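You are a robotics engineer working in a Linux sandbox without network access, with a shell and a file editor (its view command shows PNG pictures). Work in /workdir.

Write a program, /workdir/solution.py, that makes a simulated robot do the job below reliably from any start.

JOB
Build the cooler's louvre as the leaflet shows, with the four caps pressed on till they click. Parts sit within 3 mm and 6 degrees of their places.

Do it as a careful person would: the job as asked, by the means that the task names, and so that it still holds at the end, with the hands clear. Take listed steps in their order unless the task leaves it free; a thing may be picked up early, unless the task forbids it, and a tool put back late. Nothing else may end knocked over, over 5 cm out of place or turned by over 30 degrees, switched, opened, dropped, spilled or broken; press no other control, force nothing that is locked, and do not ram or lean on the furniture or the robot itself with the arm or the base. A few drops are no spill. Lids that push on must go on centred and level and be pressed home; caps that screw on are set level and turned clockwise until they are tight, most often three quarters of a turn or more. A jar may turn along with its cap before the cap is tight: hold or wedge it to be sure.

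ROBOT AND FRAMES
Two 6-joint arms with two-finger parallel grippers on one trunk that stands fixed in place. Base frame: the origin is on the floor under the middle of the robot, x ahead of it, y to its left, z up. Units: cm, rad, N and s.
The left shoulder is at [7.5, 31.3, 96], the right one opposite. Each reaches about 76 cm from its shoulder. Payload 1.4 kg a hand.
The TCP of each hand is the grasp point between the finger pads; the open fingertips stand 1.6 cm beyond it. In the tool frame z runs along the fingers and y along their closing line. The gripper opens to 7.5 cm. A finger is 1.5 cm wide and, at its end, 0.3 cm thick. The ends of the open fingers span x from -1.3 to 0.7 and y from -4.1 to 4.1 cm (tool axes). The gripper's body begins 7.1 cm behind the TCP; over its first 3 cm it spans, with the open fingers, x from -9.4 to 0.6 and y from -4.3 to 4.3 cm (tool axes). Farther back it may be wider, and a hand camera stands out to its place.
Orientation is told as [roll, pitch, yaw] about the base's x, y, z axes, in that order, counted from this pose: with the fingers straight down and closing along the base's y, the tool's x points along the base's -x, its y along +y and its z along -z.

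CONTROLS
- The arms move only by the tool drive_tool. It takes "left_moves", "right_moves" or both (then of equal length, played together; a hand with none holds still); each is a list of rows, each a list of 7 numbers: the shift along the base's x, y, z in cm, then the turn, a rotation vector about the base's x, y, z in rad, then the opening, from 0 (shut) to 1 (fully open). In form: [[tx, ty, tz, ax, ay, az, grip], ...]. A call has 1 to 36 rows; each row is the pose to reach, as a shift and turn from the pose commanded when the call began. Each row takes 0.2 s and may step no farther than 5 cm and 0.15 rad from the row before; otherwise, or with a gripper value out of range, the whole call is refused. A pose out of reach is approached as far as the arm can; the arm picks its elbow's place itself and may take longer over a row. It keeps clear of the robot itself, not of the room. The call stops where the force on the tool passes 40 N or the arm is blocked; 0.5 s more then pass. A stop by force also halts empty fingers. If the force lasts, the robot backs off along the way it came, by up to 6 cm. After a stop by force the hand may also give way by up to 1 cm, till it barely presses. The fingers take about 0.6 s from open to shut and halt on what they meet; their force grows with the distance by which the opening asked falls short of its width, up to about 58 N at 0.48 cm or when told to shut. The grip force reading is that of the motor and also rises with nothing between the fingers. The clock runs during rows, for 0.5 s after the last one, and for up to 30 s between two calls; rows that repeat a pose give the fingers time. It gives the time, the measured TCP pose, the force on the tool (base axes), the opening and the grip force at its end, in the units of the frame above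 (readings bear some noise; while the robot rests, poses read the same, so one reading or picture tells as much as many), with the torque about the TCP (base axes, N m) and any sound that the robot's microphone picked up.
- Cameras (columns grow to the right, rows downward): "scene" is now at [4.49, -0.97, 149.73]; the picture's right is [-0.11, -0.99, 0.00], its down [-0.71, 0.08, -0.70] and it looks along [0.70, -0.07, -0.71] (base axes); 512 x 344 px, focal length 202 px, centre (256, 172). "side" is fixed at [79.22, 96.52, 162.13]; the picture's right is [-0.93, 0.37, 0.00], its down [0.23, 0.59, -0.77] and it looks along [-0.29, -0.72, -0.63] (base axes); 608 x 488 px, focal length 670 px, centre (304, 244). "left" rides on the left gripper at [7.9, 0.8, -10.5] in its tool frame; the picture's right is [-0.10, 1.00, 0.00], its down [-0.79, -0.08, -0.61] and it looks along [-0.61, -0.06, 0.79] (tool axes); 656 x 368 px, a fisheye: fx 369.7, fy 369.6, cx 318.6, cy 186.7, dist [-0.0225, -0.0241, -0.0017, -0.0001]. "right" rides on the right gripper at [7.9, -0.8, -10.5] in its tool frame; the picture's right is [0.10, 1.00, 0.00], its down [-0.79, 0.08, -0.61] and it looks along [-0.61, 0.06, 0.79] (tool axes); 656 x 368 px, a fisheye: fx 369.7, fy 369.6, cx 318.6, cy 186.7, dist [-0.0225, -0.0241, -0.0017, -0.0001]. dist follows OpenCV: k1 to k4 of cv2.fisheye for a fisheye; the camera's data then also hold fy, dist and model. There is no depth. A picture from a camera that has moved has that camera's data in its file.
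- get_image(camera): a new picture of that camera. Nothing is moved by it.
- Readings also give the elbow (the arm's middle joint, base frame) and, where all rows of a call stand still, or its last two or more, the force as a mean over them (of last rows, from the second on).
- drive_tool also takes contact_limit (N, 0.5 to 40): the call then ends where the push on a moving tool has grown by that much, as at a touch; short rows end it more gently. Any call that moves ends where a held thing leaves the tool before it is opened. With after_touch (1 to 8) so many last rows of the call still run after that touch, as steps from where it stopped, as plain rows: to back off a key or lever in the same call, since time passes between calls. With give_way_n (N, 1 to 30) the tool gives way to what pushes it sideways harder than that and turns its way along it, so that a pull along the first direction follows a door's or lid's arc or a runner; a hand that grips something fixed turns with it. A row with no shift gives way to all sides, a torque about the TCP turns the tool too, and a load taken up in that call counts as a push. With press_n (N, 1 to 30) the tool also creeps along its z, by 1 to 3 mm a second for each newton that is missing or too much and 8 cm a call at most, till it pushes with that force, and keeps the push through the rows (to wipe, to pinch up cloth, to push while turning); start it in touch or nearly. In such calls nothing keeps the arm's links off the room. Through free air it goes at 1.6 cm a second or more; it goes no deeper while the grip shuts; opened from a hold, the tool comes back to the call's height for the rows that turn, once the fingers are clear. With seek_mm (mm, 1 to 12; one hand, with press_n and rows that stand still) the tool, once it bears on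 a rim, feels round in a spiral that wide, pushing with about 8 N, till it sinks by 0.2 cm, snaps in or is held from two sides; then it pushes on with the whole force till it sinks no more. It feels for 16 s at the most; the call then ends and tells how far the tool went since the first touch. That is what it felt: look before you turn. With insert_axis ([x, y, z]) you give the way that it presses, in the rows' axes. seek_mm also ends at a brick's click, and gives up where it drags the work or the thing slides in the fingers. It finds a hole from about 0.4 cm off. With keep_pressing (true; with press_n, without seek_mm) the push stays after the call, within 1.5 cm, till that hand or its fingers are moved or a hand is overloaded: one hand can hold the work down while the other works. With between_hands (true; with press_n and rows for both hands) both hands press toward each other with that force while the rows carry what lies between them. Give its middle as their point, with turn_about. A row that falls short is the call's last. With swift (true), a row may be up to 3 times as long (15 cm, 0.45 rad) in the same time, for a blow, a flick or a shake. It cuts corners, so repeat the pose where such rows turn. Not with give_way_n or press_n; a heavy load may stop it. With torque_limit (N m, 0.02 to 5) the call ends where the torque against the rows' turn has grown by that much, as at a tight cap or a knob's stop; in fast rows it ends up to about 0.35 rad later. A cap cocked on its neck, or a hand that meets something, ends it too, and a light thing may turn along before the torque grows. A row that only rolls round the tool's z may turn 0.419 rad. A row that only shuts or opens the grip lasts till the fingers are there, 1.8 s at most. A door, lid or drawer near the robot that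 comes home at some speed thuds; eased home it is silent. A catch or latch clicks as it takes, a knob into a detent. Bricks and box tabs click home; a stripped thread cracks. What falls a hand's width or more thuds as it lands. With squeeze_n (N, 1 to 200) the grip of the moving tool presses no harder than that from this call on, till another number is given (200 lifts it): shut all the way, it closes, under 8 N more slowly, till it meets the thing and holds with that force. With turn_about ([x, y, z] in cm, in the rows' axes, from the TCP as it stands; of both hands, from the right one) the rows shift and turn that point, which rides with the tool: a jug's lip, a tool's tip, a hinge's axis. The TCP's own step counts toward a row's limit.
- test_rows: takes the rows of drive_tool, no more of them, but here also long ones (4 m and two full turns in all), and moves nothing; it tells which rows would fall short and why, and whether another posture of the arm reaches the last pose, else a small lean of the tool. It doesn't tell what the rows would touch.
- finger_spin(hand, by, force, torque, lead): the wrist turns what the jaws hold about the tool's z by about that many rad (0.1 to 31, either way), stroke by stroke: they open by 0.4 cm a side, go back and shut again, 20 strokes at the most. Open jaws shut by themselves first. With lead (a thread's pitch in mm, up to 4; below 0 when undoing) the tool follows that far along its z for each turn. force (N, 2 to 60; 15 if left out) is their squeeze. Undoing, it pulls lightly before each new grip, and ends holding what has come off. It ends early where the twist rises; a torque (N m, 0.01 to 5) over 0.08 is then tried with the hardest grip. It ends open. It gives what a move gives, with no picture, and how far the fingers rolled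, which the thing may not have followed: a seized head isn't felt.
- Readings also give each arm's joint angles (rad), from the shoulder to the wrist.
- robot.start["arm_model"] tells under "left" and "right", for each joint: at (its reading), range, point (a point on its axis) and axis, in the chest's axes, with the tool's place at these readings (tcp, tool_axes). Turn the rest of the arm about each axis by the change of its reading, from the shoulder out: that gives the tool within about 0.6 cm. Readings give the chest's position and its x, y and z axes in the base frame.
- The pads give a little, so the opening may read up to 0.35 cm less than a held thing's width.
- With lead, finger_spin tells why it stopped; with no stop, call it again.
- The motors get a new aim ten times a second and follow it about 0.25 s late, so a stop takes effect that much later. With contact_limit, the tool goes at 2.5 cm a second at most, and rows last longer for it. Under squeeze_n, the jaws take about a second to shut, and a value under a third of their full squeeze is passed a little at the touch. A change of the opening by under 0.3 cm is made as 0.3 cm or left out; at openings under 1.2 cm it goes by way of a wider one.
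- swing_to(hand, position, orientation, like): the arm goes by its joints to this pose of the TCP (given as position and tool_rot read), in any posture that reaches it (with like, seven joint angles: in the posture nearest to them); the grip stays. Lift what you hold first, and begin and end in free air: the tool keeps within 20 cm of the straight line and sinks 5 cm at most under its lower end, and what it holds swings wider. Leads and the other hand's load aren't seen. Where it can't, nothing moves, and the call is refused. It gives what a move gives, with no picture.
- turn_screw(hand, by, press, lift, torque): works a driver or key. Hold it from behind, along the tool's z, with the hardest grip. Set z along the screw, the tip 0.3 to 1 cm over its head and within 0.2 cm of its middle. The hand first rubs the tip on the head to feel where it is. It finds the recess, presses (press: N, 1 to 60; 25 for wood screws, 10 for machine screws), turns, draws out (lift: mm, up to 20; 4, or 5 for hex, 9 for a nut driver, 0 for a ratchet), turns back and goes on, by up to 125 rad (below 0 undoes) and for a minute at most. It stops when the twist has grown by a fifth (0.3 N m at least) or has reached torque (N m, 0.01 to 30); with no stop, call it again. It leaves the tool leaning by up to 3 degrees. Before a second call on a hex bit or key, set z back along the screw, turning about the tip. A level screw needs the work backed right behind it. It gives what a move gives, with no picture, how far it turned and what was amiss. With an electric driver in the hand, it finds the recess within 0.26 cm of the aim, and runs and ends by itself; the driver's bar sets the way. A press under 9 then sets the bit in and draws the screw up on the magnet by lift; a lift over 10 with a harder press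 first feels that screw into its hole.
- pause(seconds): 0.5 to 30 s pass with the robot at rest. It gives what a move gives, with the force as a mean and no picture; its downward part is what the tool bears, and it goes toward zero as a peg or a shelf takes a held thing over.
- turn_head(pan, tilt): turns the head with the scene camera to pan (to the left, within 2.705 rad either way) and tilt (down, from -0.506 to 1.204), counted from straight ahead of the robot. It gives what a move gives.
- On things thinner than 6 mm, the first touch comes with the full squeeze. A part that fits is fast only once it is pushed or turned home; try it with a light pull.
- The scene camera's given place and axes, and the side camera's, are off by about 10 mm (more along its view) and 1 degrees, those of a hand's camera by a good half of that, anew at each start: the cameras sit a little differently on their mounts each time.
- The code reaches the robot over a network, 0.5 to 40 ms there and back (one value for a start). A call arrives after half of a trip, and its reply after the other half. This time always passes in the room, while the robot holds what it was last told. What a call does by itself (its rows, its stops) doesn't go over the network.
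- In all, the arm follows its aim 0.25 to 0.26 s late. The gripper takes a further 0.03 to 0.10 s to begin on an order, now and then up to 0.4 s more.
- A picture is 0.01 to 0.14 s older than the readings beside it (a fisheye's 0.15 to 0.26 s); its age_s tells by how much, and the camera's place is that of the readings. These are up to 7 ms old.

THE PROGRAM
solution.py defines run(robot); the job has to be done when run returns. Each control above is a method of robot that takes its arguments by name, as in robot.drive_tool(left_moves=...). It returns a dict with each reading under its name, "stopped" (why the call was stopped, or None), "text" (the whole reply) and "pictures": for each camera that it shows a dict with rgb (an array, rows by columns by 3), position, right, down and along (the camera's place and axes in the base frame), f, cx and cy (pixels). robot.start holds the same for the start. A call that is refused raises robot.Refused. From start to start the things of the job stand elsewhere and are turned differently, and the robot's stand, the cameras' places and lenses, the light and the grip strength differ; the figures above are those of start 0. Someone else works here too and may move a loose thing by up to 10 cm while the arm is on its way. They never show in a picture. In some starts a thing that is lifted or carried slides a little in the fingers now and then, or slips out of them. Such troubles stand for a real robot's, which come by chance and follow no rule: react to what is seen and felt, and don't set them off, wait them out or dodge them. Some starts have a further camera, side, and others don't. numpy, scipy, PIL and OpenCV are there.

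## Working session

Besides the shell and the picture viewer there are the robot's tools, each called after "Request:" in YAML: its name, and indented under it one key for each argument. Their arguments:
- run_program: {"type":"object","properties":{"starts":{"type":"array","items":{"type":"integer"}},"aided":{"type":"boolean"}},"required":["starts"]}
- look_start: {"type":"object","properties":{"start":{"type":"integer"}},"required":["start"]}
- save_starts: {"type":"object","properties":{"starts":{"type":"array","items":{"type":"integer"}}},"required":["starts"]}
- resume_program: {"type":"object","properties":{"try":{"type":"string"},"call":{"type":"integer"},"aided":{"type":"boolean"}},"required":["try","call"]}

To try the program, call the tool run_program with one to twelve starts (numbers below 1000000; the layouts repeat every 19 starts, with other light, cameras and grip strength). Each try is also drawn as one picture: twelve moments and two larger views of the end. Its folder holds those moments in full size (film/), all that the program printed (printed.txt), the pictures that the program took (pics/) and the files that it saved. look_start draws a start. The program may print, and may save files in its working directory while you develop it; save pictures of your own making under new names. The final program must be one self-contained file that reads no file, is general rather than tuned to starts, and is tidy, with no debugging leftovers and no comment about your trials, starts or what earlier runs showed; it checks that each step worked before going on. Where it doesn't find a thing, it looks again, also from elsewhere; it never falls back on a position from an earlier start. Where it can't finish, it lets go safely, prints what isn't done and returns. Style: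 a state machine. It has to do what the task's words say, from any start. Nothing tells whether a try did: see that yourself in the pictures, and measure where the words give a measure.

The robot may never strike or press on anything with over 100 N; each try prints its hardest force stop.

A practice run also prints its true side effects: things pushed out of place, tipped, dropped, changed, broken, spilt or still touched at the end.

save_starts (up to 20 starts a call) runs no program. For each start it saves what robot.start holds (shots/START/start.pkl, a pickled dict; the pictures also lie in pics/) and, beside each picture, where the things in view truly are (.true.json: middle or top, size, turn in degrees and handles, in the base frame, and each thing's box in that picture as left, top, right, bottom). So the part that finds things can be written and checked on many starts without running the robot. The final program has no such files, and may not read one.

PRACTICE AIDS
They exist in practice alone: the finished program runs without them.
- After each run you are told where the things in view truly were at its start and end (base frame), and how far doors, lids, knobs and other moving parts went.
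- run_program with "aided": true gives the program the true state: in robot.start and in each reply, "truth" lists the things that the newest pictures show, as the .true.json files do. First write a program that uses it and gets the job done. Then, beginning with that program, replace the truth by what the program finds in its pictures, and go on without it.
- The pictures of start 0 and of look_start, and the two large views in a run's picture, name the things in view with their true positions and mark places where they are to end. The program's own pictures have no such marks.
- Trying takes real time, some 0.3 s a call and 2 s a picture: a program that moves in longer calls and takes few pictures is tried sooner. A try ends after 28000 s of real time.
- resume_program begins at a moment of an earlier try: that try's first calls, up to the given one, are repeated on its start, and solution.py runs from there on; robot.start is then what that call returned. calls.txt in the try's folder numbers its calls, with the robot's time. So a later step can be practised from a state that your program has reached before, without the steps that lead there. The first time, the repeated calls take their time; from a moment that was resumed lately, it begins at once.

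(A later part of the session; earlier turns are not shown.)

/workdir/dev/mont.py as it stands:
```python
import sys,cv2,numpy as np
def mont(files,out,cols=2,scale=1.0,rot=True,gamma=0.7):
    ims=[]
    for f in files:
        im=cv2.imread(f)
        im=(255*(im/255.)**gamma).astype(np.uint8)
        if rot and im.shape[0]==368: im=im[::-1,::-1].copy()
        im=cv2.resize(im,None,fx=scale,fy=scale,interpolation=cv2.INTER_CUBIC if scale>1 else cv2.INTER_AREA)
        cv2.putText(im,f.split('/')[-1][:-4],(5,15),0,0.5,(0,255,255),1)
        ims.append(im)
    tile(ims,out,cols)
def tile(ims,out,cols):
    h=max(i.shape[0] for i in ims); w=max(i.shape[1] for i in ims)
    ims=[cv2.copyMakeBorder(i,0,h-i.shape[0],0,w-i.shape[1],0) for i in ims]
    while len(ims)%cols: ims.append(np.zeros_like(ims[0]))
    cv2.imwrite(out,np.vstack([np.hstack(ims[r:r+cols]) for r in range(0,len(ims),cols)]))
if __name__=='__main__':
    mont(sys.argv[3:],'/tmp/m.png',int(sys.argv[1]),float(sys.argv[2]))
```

```bash
cd /workdir && cat src/g_hand.py src/f_parts.py
```

```text
# ---------------------------------------------------------------- an arm with its gripper and camera

RUN_UP = np.array([0.022, 0.03, 0.024, -0.034, -0.034, 0.026])       # more than friction and backlash take up
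# A way's last rows: the share of the run-up still to go, and the share of the descent made.
ENDING = np.array([[1, 1, 0.65, 0.35, 0.15, 0.04, 0, 0, 0, 0, 0, 0], [0, 0, 0, 0, 0.1, 0.25, 0.45, 0.65, 0.8, 0.92, 1, 1]])
STIFFNESS = np.array([80.0, 80.0, 80.0, 15.0, 15.0, 15.0])           # N m per radian


class Trouble(Exception):
    """A step did not work."""


class Lost(Trouble):
    """A thing is not where it was thought to be."""

    def __init__(self, thing, what):
        super().__init__(f"the {thing.kind.name} {what}")
        self.thing = thing


def off_trunk(T):
    """The room between the hand's camera and the robot's trunk, for poses of the tool as they are read."""
    return TRUNK.distance(apply(T, CAMERA[None]).reshape(-1, 3)).reshape(T.shape[:-2]) - 2.3


class ArmModel:
    """How the true arms depart from their readings, learnt from sightings of the frame.

    For each arm: six joint offsets, two sags and a shift; for both: the trunk's shift and turn."""

    MEAN = [0, 0.003, -0.015, 0.02, 0, 0, 0.008, 0.003, 0, 0, 0]
    SIGMA = [0.015, 0.012, 0.02, 0.03, 0.03, 0.06, 0.008, 0.01, 0.25, 0.25, 0.25]
    PLAY = np.array([0.15, 0.15, 0.15, 0.008, 0.008, 0.008])         # what the model leaves over

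    def __init__(self):
        self.x = np.r_[self.MEAN, self.MEAN, np.zeros(4)]
        self.doubt = np.diag(np.r_[self.SIGMA, self.SIGMA, 4, 4, 2, 0.06] ** 2)

    @staticmethod
    def _terms(side, joints, x):
        own = x[:11] if side == "left" else x[11:22]
        lean = np.sin(np.cumsum(joints[..., 1:4], -1))
        offsets = own[:6] + 0 * joints
        offsets[..., 1] += own[6] * (lean @ [1.0, 0.7, 0.2] - 1.2)
        offsets[..., 3] += own[7] * lean[..., 2]
        return offsets, level(x[22:25] + own[8:], x[25])

    def pose_at(self, side, joints, x=None):
        """The tool's true poses for these readings of the joints."""
        offsets, trunk = self._terms(side, joints, self.x if x is None else x)
        return trunk @ forward(side, joints + offsets)

    def bones(self, side, joints):
        offsets, trunk = self._terms(side, joints, self.x)
        return apply(trunk, skeleton(side, joints + offsets))

    def joints_for(self, side, T):
        """The joints' readings for true poses, and the room to spare in cm (negative out of reach)."""
        joints, spare = inverse(side, inv(self._terms(side, np.zeros(6), self.x)[1]) @ T)
        joints = joints - self._terms(side, joints, self.x)[0]
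        room = np.minimum(joints - LOWEST, HIGHEST - joints)[..., [0, 1, 3, 4, 5]].min(-1)
        room = np.minimum(room, CAMERA_SWING + joints[..., 4] * np.sin(joints[..., 5]))
        return joints, np.min([spare, 25 * (room - 0.04), off_trunk(forward(side, joints)) - 0.8], axis=0)

    def learn(self, side, joints, T, covariance):
        """Takes in that the tool truly stood at T at these readings."""
        x = self.x
        for _ in range(2):
            back = inv(self.pose_at(side, joints, x))
            rates = np.array([step_of(back @ self.pose_at(side, joints, x + 1e-5 * e)) for e in np.eye(len(x))]).T / 1e-5
            spread = rates @ self.doubt @ rates.T + covariance + np.diag(self.PLAY ** 2)
            gain = self.doubt @ rates.T @ np.linalg.inv(spread)
            x = self.x + gain @ (step_of(back @ T) + rates @ (x - self.x))
        self.x = x
        self.doubt += np.diag((0.02 * np.r_[self.SIGMA, self.SIGMA, np.zeros(4)]) ** 2) - gain @ rates @ self.doubt


def gripper_sights(picture, T, width):
    """A gripper as things that hide, with T the tool's pose in the camera's axes."""
    fingers = [Sight(picture, shape, T @ pose(EY * s * width / 2), False, 0.1) for s, shape in zip(SIDES, FINGER_SHAPES)]
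    return fingers + [Sight(picture, CARRIAGE_SHAPE, T, False, 0.1)]


class View:
    """A picture with the joints, the tool's pose and the opening that go with it."""

    def __init__(self, hand, data):
        self.hand, self.picture = hand, Picture(data)
        self.joints, self.tool, self.width = hand.joints, hand.T, hand.width
        self._free = None

    @property
    def camera(self):
        return self.tool @ self.hand.mount

    def gripper(self):
        """The camera's own gripper, as things that hide."""
        return gripper_sights(self.picture, inv(self.hand.mount), self.width)

    def beside(self, sights, margin):
        """For each pixel, 1 if it lies beside these shapes, else 0."""
        size = self.picture.size
        rays = 200 * self.picture.rays(grid(np.arange(1.5, size[1], 4), np.arange(1.5, size[0], 4))[:, ::-1])
        clear = np.prod([np.ones(len(rays))] + [~sight.hides(rays, margin) for sight in sights], 0)
        return cv2.resize(np.float32(clear).reshape(size[::-1] // 4), None, fx=4, fy=4)

    def free(self, pixels):
        """Whether pixels lie in the picture and beside the gripper."""
        if self._free is None:
            self._free = self.beside(self.gripper(), 0.2)
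        return (self.picture.sample(self._free, pixels) > 0.99) & self.picture.inside(pixels)


class Hand:
    """T is the tool's true pose as best known; aim is the pose that the robot was last told;
    clicked: whether the last catch that was heard took, rather than let go."""

    def __init__(self, robot, side, model):
        self.robot, self.side, self.model = robot, side, model
        self.residual, self.lag = np.eye(4), np.zeros(6)
        self.opening, self.load, self.parked, self.clicked = FULL, None, False, False
        self.take(robot.start)
        self.aim = self.read
        data = robot.start["pictures"][side]
        axes = Rotation.from_matrix(np.transpose([data["right"], data["down"], data["along"]])).as_matrix()
        self.mount = inv(self.read) @ pose(data["position"], axes)
        self.first_view = View(self, data)

    def take(self, reply):
        def reading(name):
            return np.array(reply[f"{self.side}_{name}"])

        self.reply = reply
        self.read = pose(reading("position"), Rotation.from_euler("xyz", reading("tool_rot")).as_matrix() @ DOWN)
        self.joints = inverse(self.side, self.read)[0]
        self.width = float(reading("width"))
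        self.force = reading("mean force" if f"{self.side}_mean force" in reply else "wrist_force")  #D
        for sound in re.findall("snap|click|pop", str(reply.get("heard"))):
            self.clicked = sound != "pop"

    # ------------------------------------------------------------ readings against truth

    def pose_at(self, joints):
        return self.model.pose_at(self.side, joints)

    def joints_for(self, T):
        return self.model.joints_for(self.side, T)

    @property
    def T(self):
        return self.pose_at(self.joints) @ self.residual

    def calibrate(self, views):
        """Finds the camera's place on the hand from the fingers' edges."""
        wires = [finger_edges(view.width) for view in views]

        def scene(x):
            return [Sight(view.picture, wire, inv(self.mount @ nudge(x))) for view, wire in zip(views, wires)]

        x = np.zeros(6)
        for steps, blur in ((((1.6, 0.16), (1.2, 0.12), (2.4, 0.4)), 3.0), (((0.3, 0.05), (0.2, 0.04), (0.6, 0.15)), 0.8)):
            offsets = grid(*(span(*s) for s in steps), [0], [0], [0])
            x = x + offsets[np.argmax(search(scene, x, offsets, blur))]
        fit = Fit(scene, [0.6, 0.6, 1.0, 0.008, 0.008, 0.008], x, reaches=(6, 5, 4, 3, 2, 2))
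        if fit.quality > 0.35:
            self.mount = self.mount @ nudge(fit.x)
        return fit.quality

    # ------------------------------------------------------------ pictures

    def view(self):
        return View(self, self.robot.get_image(camera=self.side)["pictures"][self.side])

    # ------------------------------------------------------------ moving

    def play(self, rows, openings=None, **options):
        """Sends poses as rows; False if the robot stopped short."""
        openings = np.broadcast_to(self.opening if openings is None else openings, len(rows))
        for first in range(0, len(rows), 36):
            part = slice(first, first + 36)
            moves = [[*change(self.aim, T).tolist(), float(w / FULL)] for T, w in zip(rows[part], openings[part])]
            self.take(self.robot.drive_tool(**{f"{self.side}_moves": moves}, **options))
            self.aim, self.opening = rows[part][-1], float(openings[part][-1])
            short = re.search(r"row (\d+): .*short by ([\d.]+) cm and ([\d.]+) rad", self.reply["text"])
            if short or self.reply["stopped"]: note("STOP", self.side, self.reply["stopped"], short and short[0])  #D
            if self.reply["stopped"]:
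                self.aim = self.read
                if self.load and "left the tool" in self.reply["stopped"]:
                    raise Lost(self.load, "slipped out of the fingers")
                return False
            if short:
                row = rows[part][int(short[1]) - 1]
                toward = unit(change(row, self.read).reshape(2, 3))
                self.aim = changed(row, np.r_[toward[0] * float(short[2]), toward[1] * float(short[3])])
                return False
        return True

    def _aim_for(self, T):
        """The joints to ask for, so that the tool truly comes to rest at T."""
        read = forward(self.side, self.joints_for(T @ inv(self.residual))[0])
        return np.clip(inverse(self.side, changed(read, self.lag), 0.13)[0], LOWEST + 0.01, HIGHEST - 0.01)

    def _rows(self, stations, pace):
        """Rows from the present aim through joint stations, easing in and out, pace cm a row at most."""
        stations = np.vstack([inverse(self.side, self.aim)[0], stations])
        dense = np.vstack([np.linspace(a, b, 12, endpoint=False) for a, b in zip(stations, stations[1:])] + [stations[-1]])
        T = forward(self.side, dense)
        steps = np.maximum(np.linalg.norm(np.diff(T[:, :3, 3], axis=0), axis=1),
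                           25 * np.linalg.norm(np.diff(T[:, :3, :3], axis=0), axis=(1, 2))) + 1e-6
        way = np.r_[0, np.cumsum(steps)]
        count = int(way[-1] / pace) + 1
        speed = np.minimum(1, (np.minimum(np.arange(count + 2), np.arange(count + 2)[::-1]) + 1) / 2.5)
        marks = np.cumsum(speed) / speed.sum() * way[-1]
        return np.array([np.interp(marks, way, column) for column in dense.T]).T

    def settle(self, T, via=(), opening=None, drop=0.0):
        """Goes to T by way of joint stations, the last `drop` cm straight down. Every joint ends its way in
        the same sense each time, so that friction and backlash leave the same lag, which is allowed for.
        An arm that is blocked goes back the way it came; the result is then False."""
        top, goal = self._aim_for(shifted(T, drop * EZ)), self._aim_for(T)
        if drop and self.T[2, 3] < T[2, 3] + drop - 0.3:
            via = [top]
        behind, down = ENDING[:, :None if drop else 7]
        ending = np.clip(top - np.outer(behind, RUN_UP) + np.outer(down, goal - top), LOWEST + 0.005, HIGHEST - 0.005)
        way = np.vstack([self.joints, self._rows([*via, ending[0]], 4.0), ending[1:]])
        done = self.play(forward(self.side, way[1:]), opening)
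        if not done and (self.reply["stopped"] or "would meet" in self.reply["text"]):
            reached = np.argmin(np.linalg.norm(way - self.joints, axis=1))
            self.play(forward(self.side, self._rows(way[max(reached - 1, 0)::-1], 3.0)))
            return False
        lag = change(self.read, self.aim)
        if done and np.linalg.norm(lag[:3]) < 1.6:
            news = lag - self.lag
            self.lag = self.lag + news * (1.0 if np.linalg.norm(news[:3]) > 0.45 else 0.45)
        return True

    def home(self, T, points, tolerance, drop):
        """Settles at T again and again, till the readings put the points (tool axes) close enough."""
        for attempt in range(8):
            if not (self.settle(T, drop=drop) or self.settle(T, drop=drop)):
                raise Trouble(f"the {self.side} hand is blocked")
            miss = np.abs(apply(self.T, points) - apply(T, points)).max(0)
            if miss[:2].max() < tolerance * (1 + attempt / 8) and miss[2] < 0.18:
                break
        note("home", attempt + 1, miss)  #D

    def press(self, force):
        """Asks each joint for as much more as it gives under that downward force (N)."""
        joints = inverse(self.side, self.aim)[0]
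        more = jacobian(self.side, self.joints)[:, 2] * -force / 100 / STIFFNESS
        count = int(abs(force) / 2.5) + 1
        return self.play(forward(self.side, joints + np.outer(np.minimum(np.arange(1, count + 3) / count, 1), more)))

    def slide(self, T, pace=0.5, opening=None):
        """Goes to T in a straight line."""
        start = self.aim
        step = change(start, forward(self.side, self._aim_for(T)))
        count = int(max(np.linalg.norm(step[:3]), 30 * np.linalg.norm(step[3:])) / pace) + 1
        return self.play([changed(start, step * min(1, k / count)) for k in range(1, count + 2)], opening)

    def follow(self, T):
        """Goes straight to T in short steps, each allowing for the lag that the last one left; False if it is held up."""
        start, step = self.T, change(self.T, T)
        count = int(np.linalg.norm(step[:3]) / 0.7) + 1
        for k in range(1, count + 1):
            if not self.slide(changed(start, step * k / count), 0.3) or gap(self.read, self.aim) > 2.5:
                return False
            self.lag = change(self.read, self.aim)
        return True

    def grip(self, opening, **options):
        return self.play([self.aim] * 2, opening, **options)


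# ---------------------------------------------------------------- the parts (cm, each from the middle of its foot)

SIDES = (1, -1)
SLOTS = (np.arange(8) - 3.5) * 2.8      # the vanes' places along the frame
RAIL, RAIL_TOP = 7.5, 3.9               # the rails' middle lines, across the frame, and their height
POST, POST_TOP = 12.2, 6.1              # the posts' places along the rails, and their height
PIN = 2.6                               # the height of a vane's pins over its foot
HANG = 0.75                             # the height of a seated vane's foot in the frame
BOARD = 0.6                             # the jig's board under the frame
TABLE_GUESS = 74.0                      # where the search for the frame begins
HALF_TURN = level((0, 0, 0), np.pi)


class Kind:
    """A sort of thing: shape and colour for pictures, boxes to keep clear of, and its foot's height at rest."""

    def __init__(self, name, shape, colour, boxes, foot):
        self.name, self.shape, self.colour, self.foot = name, shape, colour, foot
        boxes = np.sort(np.array(boxes, float), axis=1)
        self.middles, self.halves = boxes.mean(1), (boxes[:, 1] - boxes[:, 0]) / 2
        self.hull = box(boxes[:, 0].min(0), boxes[:, 1].max(0))
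        self.axis = np.eye(3)[np.argmax(self.hull[-1] - self.hull[0])]
        self.sight_points = grid(*(a + (b - a) * np.array([0, 0.04, 0.15, 0.5, 0.85, 0.96, 1] if b - a > 6 else [0, 1])
                                   for a, b in zip(*self.hull[[0, -1]])))
        self.skin = np.vstack([grid(*(np.linspace(a, b, int((b - a) / 2.5) + 2) for a, b in zip(*ends)))
                               for ends in boxes])

    def distance(self, points):
        out = np.abs(points[:, None] - self.middles) - self.halves
        return (np.linalg.norm(np.maximum(out, 0), axis=2) + np.minimum(out.max(2), 0)).min(1)


def frame_kind():
    blocks, rods = [], []
    boxes = [((-15.0, -9.8, -BOARD), (15.0, 9.8, 0.0))]
    for s in SIDES:
        blocks.append(box((-13.4, s * 6.8, 0), (13.4, s * 8.2, 3.1)))
        for a, b in zip(np.r_[-13.4, SLOTS + 0.31], np.r_[SLOTS - 0.31, 13.4]):
            first = [(a, RAIL_TOP)] if a == -13.4 else [(a, RAIL_TOP - 0.2), (a + 0.2, RAIL_TOP)]
            last = [(b, RAIL_TOP)] if b == 13.4 else [(b, RAIL_TOP - 0.2), (b - 0.2, RAIL_TOP)]
            blocks.append(prism([(a, 3.1), (b, 3.1)] + first + last, 1, s * 6.8, s * 8.2))
        blocks.append(box((s * 12.4, -6.8, 0), (s * 13.4, 6.8, 3.5)))
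        rods += [((t * POST, s * RAIL, RAIL_TOP), (t * POST, s * RAIL, POST_TOP - 0.12), 0.275) for t in SIDES]
        boxes += [((-13.4, s * 6.8, 0), (13.4, s * 8.2, RAIL_TOP)), ((s * 12.4, -8.2, 0), (s * 13.4, 8.2, 3.5)),
                  ((-15.0, s * 8.2, 0), (15.0, s * 9.8, 1.1)), ((s * 13.4, -9.8, 0), (s * 15.0, 9.8, 1.1))]
        boxes += [((t * POST - 0.3, s * RAIL - 0.3, 0), (t * POST + 0.3, s * RAIL + 0.3, POST_TOP)) for t in SIDES]
    return Kind("frame", Shape(blocks, rods, pitch=0.25), "grey", boxes, BOARD)


def vane_kind():
    blocks = [box((-0.15, -6.62, 0), (0.15, 6.62, 1.8))]
    blocks += [prism([(s * 0.7, 1.8), (s * 6.62, 1.8), (s * 6.62, 3.4), (s * 0.9, 3.4), (s * 0.7, 3.2)], 0, -0.15, 0.15)
               for s in SIDES]
    rods = [((0, s * 6.62, PIN), (0, s * 8.1, PIN), 0.27) for s in SIDES]
    boxes = [((-0.15, -6.6, 0), (0.15, 6.6, 3.4)), ((-0.25, -8.1, 2.35), (0.25, 8.1, 2.85))]
    return Kind("vane", Shape(blocks, rods, pitch=0.15), "cream", boxes, 0.6)


def link_kind():
    body, knob = ((-10.8, -0.6, 0), (10.8, 0.6, 2.0)), ((-0.95, -0.55, 2.0), (0.95, 0.55, 4.2))
    blocks = [box((-10.8, -0.6, 0.8), body[1]), box(*knob)]
    blocks += [box((a, -0.6, 0), (b, 0.6, 0.8)) for a, b in zip(np.r_[-10.8, SLOTS + 0.2], np.r_[SLOTS - 0.2, 10.8])]
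    return Kind("link bar", Shape(blocks), "orange", [body, knob], 0.0)


def strip_kind():
    body = (-13.0, -0.7, 0), (13.0, 0.7, 1.0)
    shape = Shape([box((-12.985, -0.685, 0.015), (12.985, 0.685, 0.985))], rings=[((s * POST, 0, 1.0), EZ, 0.32) for s in SIDES], pitch=0.12)
    shape.core = grid(span(12, 1.0), [0.0], [0.5])
    return Kind("keeper strip", shape, "blue", [body], 1.2)


FRAME, VANE, LINK_BAR, STRIP = frame_kind(), vane_kind(), link_kind(), strip_kind()
CAP = Kind("cap", Shape([], [((0, 0, 0), (0, 0, 1.43), 0.8)], pitch=0.1), "black",
           [((-0.75, -0.75, 0), (0.75, 0.75, 1.6))], 0.0)
LOUVRE = Kind("louvre", None, None, [((-13.4, -8.2, 0), (13.4, 8.2, 5.2))], BOARD)
STAND = Kind("vane stand", None, None, [((-11.5, -5.0, 0), (11.5, 5.0, 1.5))], 0.0)
REST = Kind("strip rest", None, None,
            [((s * 6.5, -4.5, 0), (s * 7.5, 4.5, 1.2)) for s in SIDES] + [((-7, -0.5, 0), (7, 0.5, 1.2))], 0.0)
TRUNK = Kind("robot's trunk", None, None, [((-20, -60, 60), (16.2, 60, 86.4)), ((-6, -6, 86), (6, 6, 150))] +
             [((0, s * 23.7, 86), (12.4, s * 36.3, 98.2)) for s in SIDES], 0.0)


# ---------------------------------------------------------------- the gripper (tool axes)

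FULL = 7.5                              # the widest opening
# A finger's cross-sections: z, how far it reaches back along x, and its thickness.
FINGER = np.array([(1.6, -0.6, 0.15), (1.3, -1.3, 0.2), (-1.04, -2.94, 0.62), (-5.13, -5.8, 2.32), (-6.0, -6.4, 2.32)])
FRONT = 0.68
FINGER_END = np.array([(FRONT, 0, 1.6), (-0.6, 0, 1.6), (-1.3, 0, 1.3)])
CAMERA = np.array([8.4, 0.0, -12.6])    # the middle of its housing
FINGER_SHAPES = [Shape([np.vstack([box((back, 0, z), (FRONT, s * thick, z)) for z, back, thick in sections])
                        for sections in (FINGER[:3], FINGER[2:])], pitch=9) for s in SIDES]
CARRIAGE_SHAPE = Shape([box((-9.4, -6.2, -9.0), (0.75, 6.2, -5.9))], pitch=9)
BODY_SHAPE = Shape([], [((-4.4, 0, -8.0), (-4.4, 0, -22.0), 4.2), ((0, 0, -12.0), (9.0, 0, -10.5), 1.3)], pitch=9)


def finger_edges(width):
    """The edges of the fingers that their own camera sees plainly."""
    lines = [((FRONT, 0.2, 1.28), (FRONT, 0.58, -0.83), 16), ((FRONT, 0.72, -1.286), (FRONT, 2.066, -4.516), 24),
             ((FRONT, 0.045, 1.6), (FRONT, 0.1, 1.6), 2)]
    if width > 3:
        lines.append(((-1.7, 0.006, 0.76), (-4.783, 0.048, -3.72), 24))
    return Wire([((a + EY * width / 2) * [1, s, 1], (b + EY * width / 2) * [1, s, 1], n)
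                 for a, b, n in lines for s in SIDES])
```

```bash
cd /workdir/dev && cat nn.sh; cat t74.py; ./nn.sh 037_start193 300 380 "." 200 | head -70
```

```text
#!/bin/bash
# nn.sh run from to [pattern]
awk -F'[][]' -v a=$2 -v b=$3 '$2>=a && $2<=b' /workdir/runs/$1/notes.txt | grep -E "${4:-.}" | sed 's/  */ /g' | cut -c1-${5:-150}
from off import *
run=sys.argv[1].replace('_','_start'); ims=[]
for n in map(int,sys.argv[2:]):
    W,V,loose=snapshot(run,n); t=list(loose)[0]
    for scale in (1,4):
        o=Observation(W,V,{t:IN_HAND*scale},wide=scale**.3)
        print(n,scale,[f'F{o.seen(W.frame,[v])[0]:.2f} V{np.mean([o.seen(k,[v])[0] for k in W.all(VANE)]):.2f} t{o.seen(t,[v])[0]:.2f}' for v in V],o.x.round(2),[round(p,2) for p,x in o.tries])
    ims+=show(o,s=2.2)
tile(ims,'/tmp/m.png',1)
[300] lower 0.00 [ 0.08 0.01 -0.01 0. -0.01 -0. ] [0.9 0.2 1. ]
[302] look r:F0.77/700 L0.57/420 t0.83/78 l:F0.78/700 L0.69/358 t0.77/156 c0.21 x [-0.04 0.04 -0.02 -0.02 0.01 -0.01 -0.01 -0.02 0.01]
[302] IN [ 0.02 0.03 0.04 0.01 -0.01 0. ] [0.9 0.2 1. ]
[302] STATE release
[306] look r:F0.80/700 L0.85/420 t0.89/290 l:F0.80/700 L0.73/420 t0.68/145 c0.45 x [ 0.08 -0.03 0.02 -0.01 0.01 -0.01 0. -0.01 -0.08]
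[306] LEFT vane [-0. 0. -0.08 0. 0. 0. ]
[306] STATE choose
[306] MOVE vane left 1.68 lean 0 tilt 40.00 [52.95 19.65] [55.81 -6.93] True
[306] STATE take
[308] look l:F0.78/689 L0.56/560 t0.85/167 c0.89 x [-0.13 -0.1 -0.03 0. -0.14 -0.01]
[308] take left vane [-0.22 0.27 -2.65 0.01 0. -0. ]
[310] home 2 [0.08 0.05 0.12]
[311] look l:F0.68/424 L0.62/560 t0.87/290 c0.63 x [ 0. 0.01 -0.07 -0.02 -0.01 -0.02]
[311] take left vane [ 0.11 0.03 0.04 0. -0.01 0. ]
[312] down [-0.18 -0.02 -0.05 0. 0. -0. ] [-0.2 0.3 0.2]
[313] shut 0.24 31.80 [-0.1 0.08 0.03 0. 0. -0. ]
[314] STATE carry
[319] look l:F0.72/700 L0.52/459 t0.64/93 r:F0.77/686 L0.83/520 t0.78/231 c0.99 x [ 0.13 -0.23 -0.07 0.17 -0.17 -0.15 0.34 0.12 -0.56]
[319] STATE set_in
[321] home 2 [0.03 0.04 0.01]
[323] look l:F0.65/700 L0.61/490 t0.72/123 r:F0.77/689 L0.85/519 t0.78/232 c0.95 x [ 0.05 -0.01 -0. -0.06 -0.05 0.01 0.12 0.05 0.08]
[323] line vane [ 0.17 0.08 0.04 0.01 -0. -0.02] [-0.8 0.2 -0.2]
[324] home 1 [0.04 0.03 0.08]
[326] look l:F0.65/700 L0.61/478 t0.69/100 r:F0.75/700 L0.87/519 t0.82/226 c0.95 x [-0.04 -0.02 0.01 -0.01 0.02 -0.02 -0.03 -0.01 -0.03]
[326] line vane [-0.03 -0.02 0.07 -0. 0. 0. ] [-0.4 0. -0.3]
[327] lower 1.82 [ 0. -0.03 1.66 0. -0. 0. ] [ 0. -0.2 -0.1]
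[328] lower 0.87 [ 0.23 0.17 1.36 0.01 -0.01 0. ] [ 0. -1.5 1.1]
[330] look l:F0.58/627 L0.63/423 t0.54/66 r:F0.75/652 L0.87/519 t0.80/209 c0.88 x [ 0.04 0.03 0.01 0.02 0.06 -0. -0.06 0.01 -0.01]
[330] HELD UP [ 0.14 0.16 1.32 0.01 -0.01 0.01] [ 0. -1.5 1.1]
[331] home 1 [0.06 0.06 0.03]
[333] look l:F0.66/700 L0.60/490 t0.64/94 r:F0.77/695 L0.85/519 t0.80/230 c0.95 x [-0.05 -0.02 -0. -0. -0.09 -0. -0.01 0.01 -0.02]
[333] line vane [-0.03 -0.01 -0.01 -0. -0.01 -0. ] [-0.2 0.3 -0.5]
[334] lower 1.74 [ 0.01 -0.02 1.76 -0. -0.01 -0. ] [-0.2 0.2 0.5]
[335] lower 0.79 [ 0.13 0.24 1.27 0.01 -0.01 0. ] [-1.9 0.3 0.9]
[337] look l:F0.60/630 L0.63/433 t0.50/69 r:F0.74/652 L0.86/519 t0.80/210 c0.87 x [ 0.06 -0. -0.07 0.01 0.08 -0. 0. 0.03 0.01]
[337] HELD UP [ 0.14 0.18 1.28 0.01 -0.01 0. ] [-1.9 0.3 0.9]
[338] home 1 [0.06 0.03 0.16]
[340] look l:F0.66/700 L0.60/491 t0.77/124 r:F0.77/698 L0.87/519 t0.79/227 c0.89 x [-0.03 -0.04 0.07 0.01 -0.06 -0. 0.11 -0.08 -0.14]
[340] line vane [ 0.16 -0.06 -0.02 -0.04 0. -0.02] [0.7 0.1 0.1]
[341] home 1 [0.05 0.03 0.07]
[343] look l:F0.64/693 L0.64/440 t0.71/125 r:F0.77/681 L0.82/519 t0.80/227 c0.88 x [ 0.05 -0.08 -0. -0. -0.03 -0.02 -0.01 0.03 -0.02]
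[343] line vane [ 0.11 -0.05 -0.02 -0. -0.01 0. ] [-0.3 -0.4 0.1]
[344] home 1 [0.01 0.04 0.14]
[346] look l:F0.64/685 L0.67/442 t0.75/125 r:F0.78/685 L0.85/519 t0.82/226 c0.87 x [-0. 0.03 -0.02 -0.01 -0.02 -0.02 0.01 0.01 -0.01]
[346] line vane [-0.04 -0.02 -0.1 -0. 0. 0. ] [0. 0.3 0.6]
[347] lower 1.65 [ 0.06 0.08 1.74 -0. -0. 0. ] [ 0.1 -0.1 -0.1]
[348] lower 0.70 [ 0.21 0.26 1.33 0.01 -0.01 -0. ] [-1.9 -0.3 1.3]
[350] look l:F0.66/573 L0.61/324 t0.50/82 r:F0.75/648 L0.88/521 t0.82/208 c0.91 x [ 0.05 0.02 -0.09 0.03 0.1 0. -0.02 0.01 0.05]
[350] HELD UP [ 0.17 0.16 1.4 0.01 -0.02 0.02] [-1.9 -0.3 1.3]
[354] home 4 [0. 0.03 0.04]
[356] look l:F0.64/689 L0.62/465 t0.71/122 r:F0.76/680 L0.83/519 t0.81/234 c0.87 x [-0.06 -0.03 0.1 -0.01 -0.11 0.01 0.03 -0.01 -0.01]
[356] line vane [ 0.07 0.14 0. 0.01 0.02 -0.02] [ 1. -1.2 0.8]
[358] home 2 [0.03 0.01 0.13]
[360] look l:F0.64/689 L0.65/423 t0.74/123 r:F0.77/685 L0.82/519 t0.79/230 c0.88 x [-0. 0.01 0. 0. -0.08 -0.05 -0.01 -0.03 -0.01]
[360] line vane [-0.01 -0.07 0.1 -0. 0. 0. ] [-0.3 0.6 1.1]
[361] lower 1.85 [ 0.09 -0.06 1.74 -0. -0. 0. ] [ 1.6 -2.6 -1.1]
[362] lower 0.90 [ 0.17 0.22 1.4 0.01 -0.01 0. ] [-0.8 -0.4 1. ]
[364] look l:F0.68/620 L0.58/322 t0.63/87 r:F0.75/661 L0.88/520 t0.80/213 c0.81 x [ 0.09 -0.01 -0.12 -0.03 0.17 0.03 -0.02 0.05 -0.02]
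[364] HELD UP [ 0.16 0.15 1.4 0.01 -0.03 0.01] [-0.8 -0.4 1. ]
[366] home 2 [0.03 0.05 0.06]
[368] look l:F0.64/693 L0.65/437 t0.71/124 r:F0.77/680 L0.85/519 t0.76/229 c0.87 x [-0.16 -0.01 0.12 -0.05 -0.13 -0.05 0.03 -0.07 0. ]
[368] line vane [ 0.02 0.15 0.08 0. 0.01 -0.01] [-0.2 -0.6 -0.3]
[369] home 1 [0.05 0.03 0.04]
[371] look l:F0.62/688 L0.65/448 t0.69/123 r:F0.78/683 L0.80/519 t0.82/231 c0.87 x [ 0.11 -0.03 0.01 0.09 -0.05 0.02 -0.01 -0. 0.06]
[371] line vane [ 0.02 -0.01 -0.02 0.01 -0. 0. ] [-0.3 0.5 0.1]
[372] lower 1.73 [ 0. -0.15 1.55 -0. -0. 0. ] [0.4 0.5 0.4]
[373] lower 0.78 [ 0.23 0.24 1.34 0.01 -0.01 0. ] [-1.8 -0.3 0.7]
[375] look l:F0.67/620 L0.58/322 t0.61/85 r:F0.75/646 L0.87/520 t0.80/209 c0.84 x [ 0.01 0.07 -0.13 -0.04 0.19 0.03 -0.02 0.1 -0.05]
[375] HELD UP [ 0.18 0.18 1.37 0.01 -0.03 0.01] [-1.8 -0.3 0.7]
[376] home 1 [0.02 0.04 0.09]
```

```bash
cd /workdir/dev && ls ../runs/037_start193 | head -20; grep -n "look" ../runs/037_start193/notes.txt | awk -F'[][]' '{print NR, $2}' | awk '$2>=319 && $2<=337'
```

```text
calls.txt
film
film.png
jobs.pkl
log.pkl
look0051.jpg
look0054.jpg
look0061.jpg
look0065.jpg
look0070.jpg
look0074.jpg
look0077.jpg
look0082.jpg
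look0110.jpg
look0111.jpg
look0114.jpg
look0123.jpg
look0127.jpg
look0131.jpg
look0138.jpg
58 319
59 323
60 326
61 330
62 333
63 337
```

```bash
cd /workdir/dev && ls ../runs/037_start193/look03[0-9][0-9].jpg | head -30; python3 mont.py 1 1 ../runs/037_start193/look0326.jpg ../runs/037_start193/look0330.jpg
```

```text
../runs/037_start193/look0302.jpg
../runs/037_start193/look0306.jpg
../runs/037_start193/look0308.jpg
../runs/037_start193/look0311.jpg
../runs/037_start193/look0319.jpg
../runs/037_start193/look0323.jpg
../runs/037_start193/look0326.jpg
../runs/037_start193/look0330.jpg
../runs/037_start193/look0333.jpg
../runs/037_start193/look0337.jpg
../runs/037_start193/look0340.jpg
../runs/037_start193/look0343.jpg
../runs/037_start193/look0346.jpg
../runs/037_start193/look0350.jpg
../runs/037_start193/look0356.jpg
../runs/037_start193/look0360.jpg
../runs/037_start193/look0364.jpg
../runs/037_start193/look0368.jpg
../runs/037_start193/look0371.jpg
../runs/037_start193/look0375.jpg
../runs/037_start193/look0378.jpg
../runs/037_start193/look0382.jpg
../runs/037_start193/look0388.jpg
../runs/037_start193/look0391.jpg
../runs/037_start193/look0395.jpg
../runs/037_start193/look0398.jpg
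```

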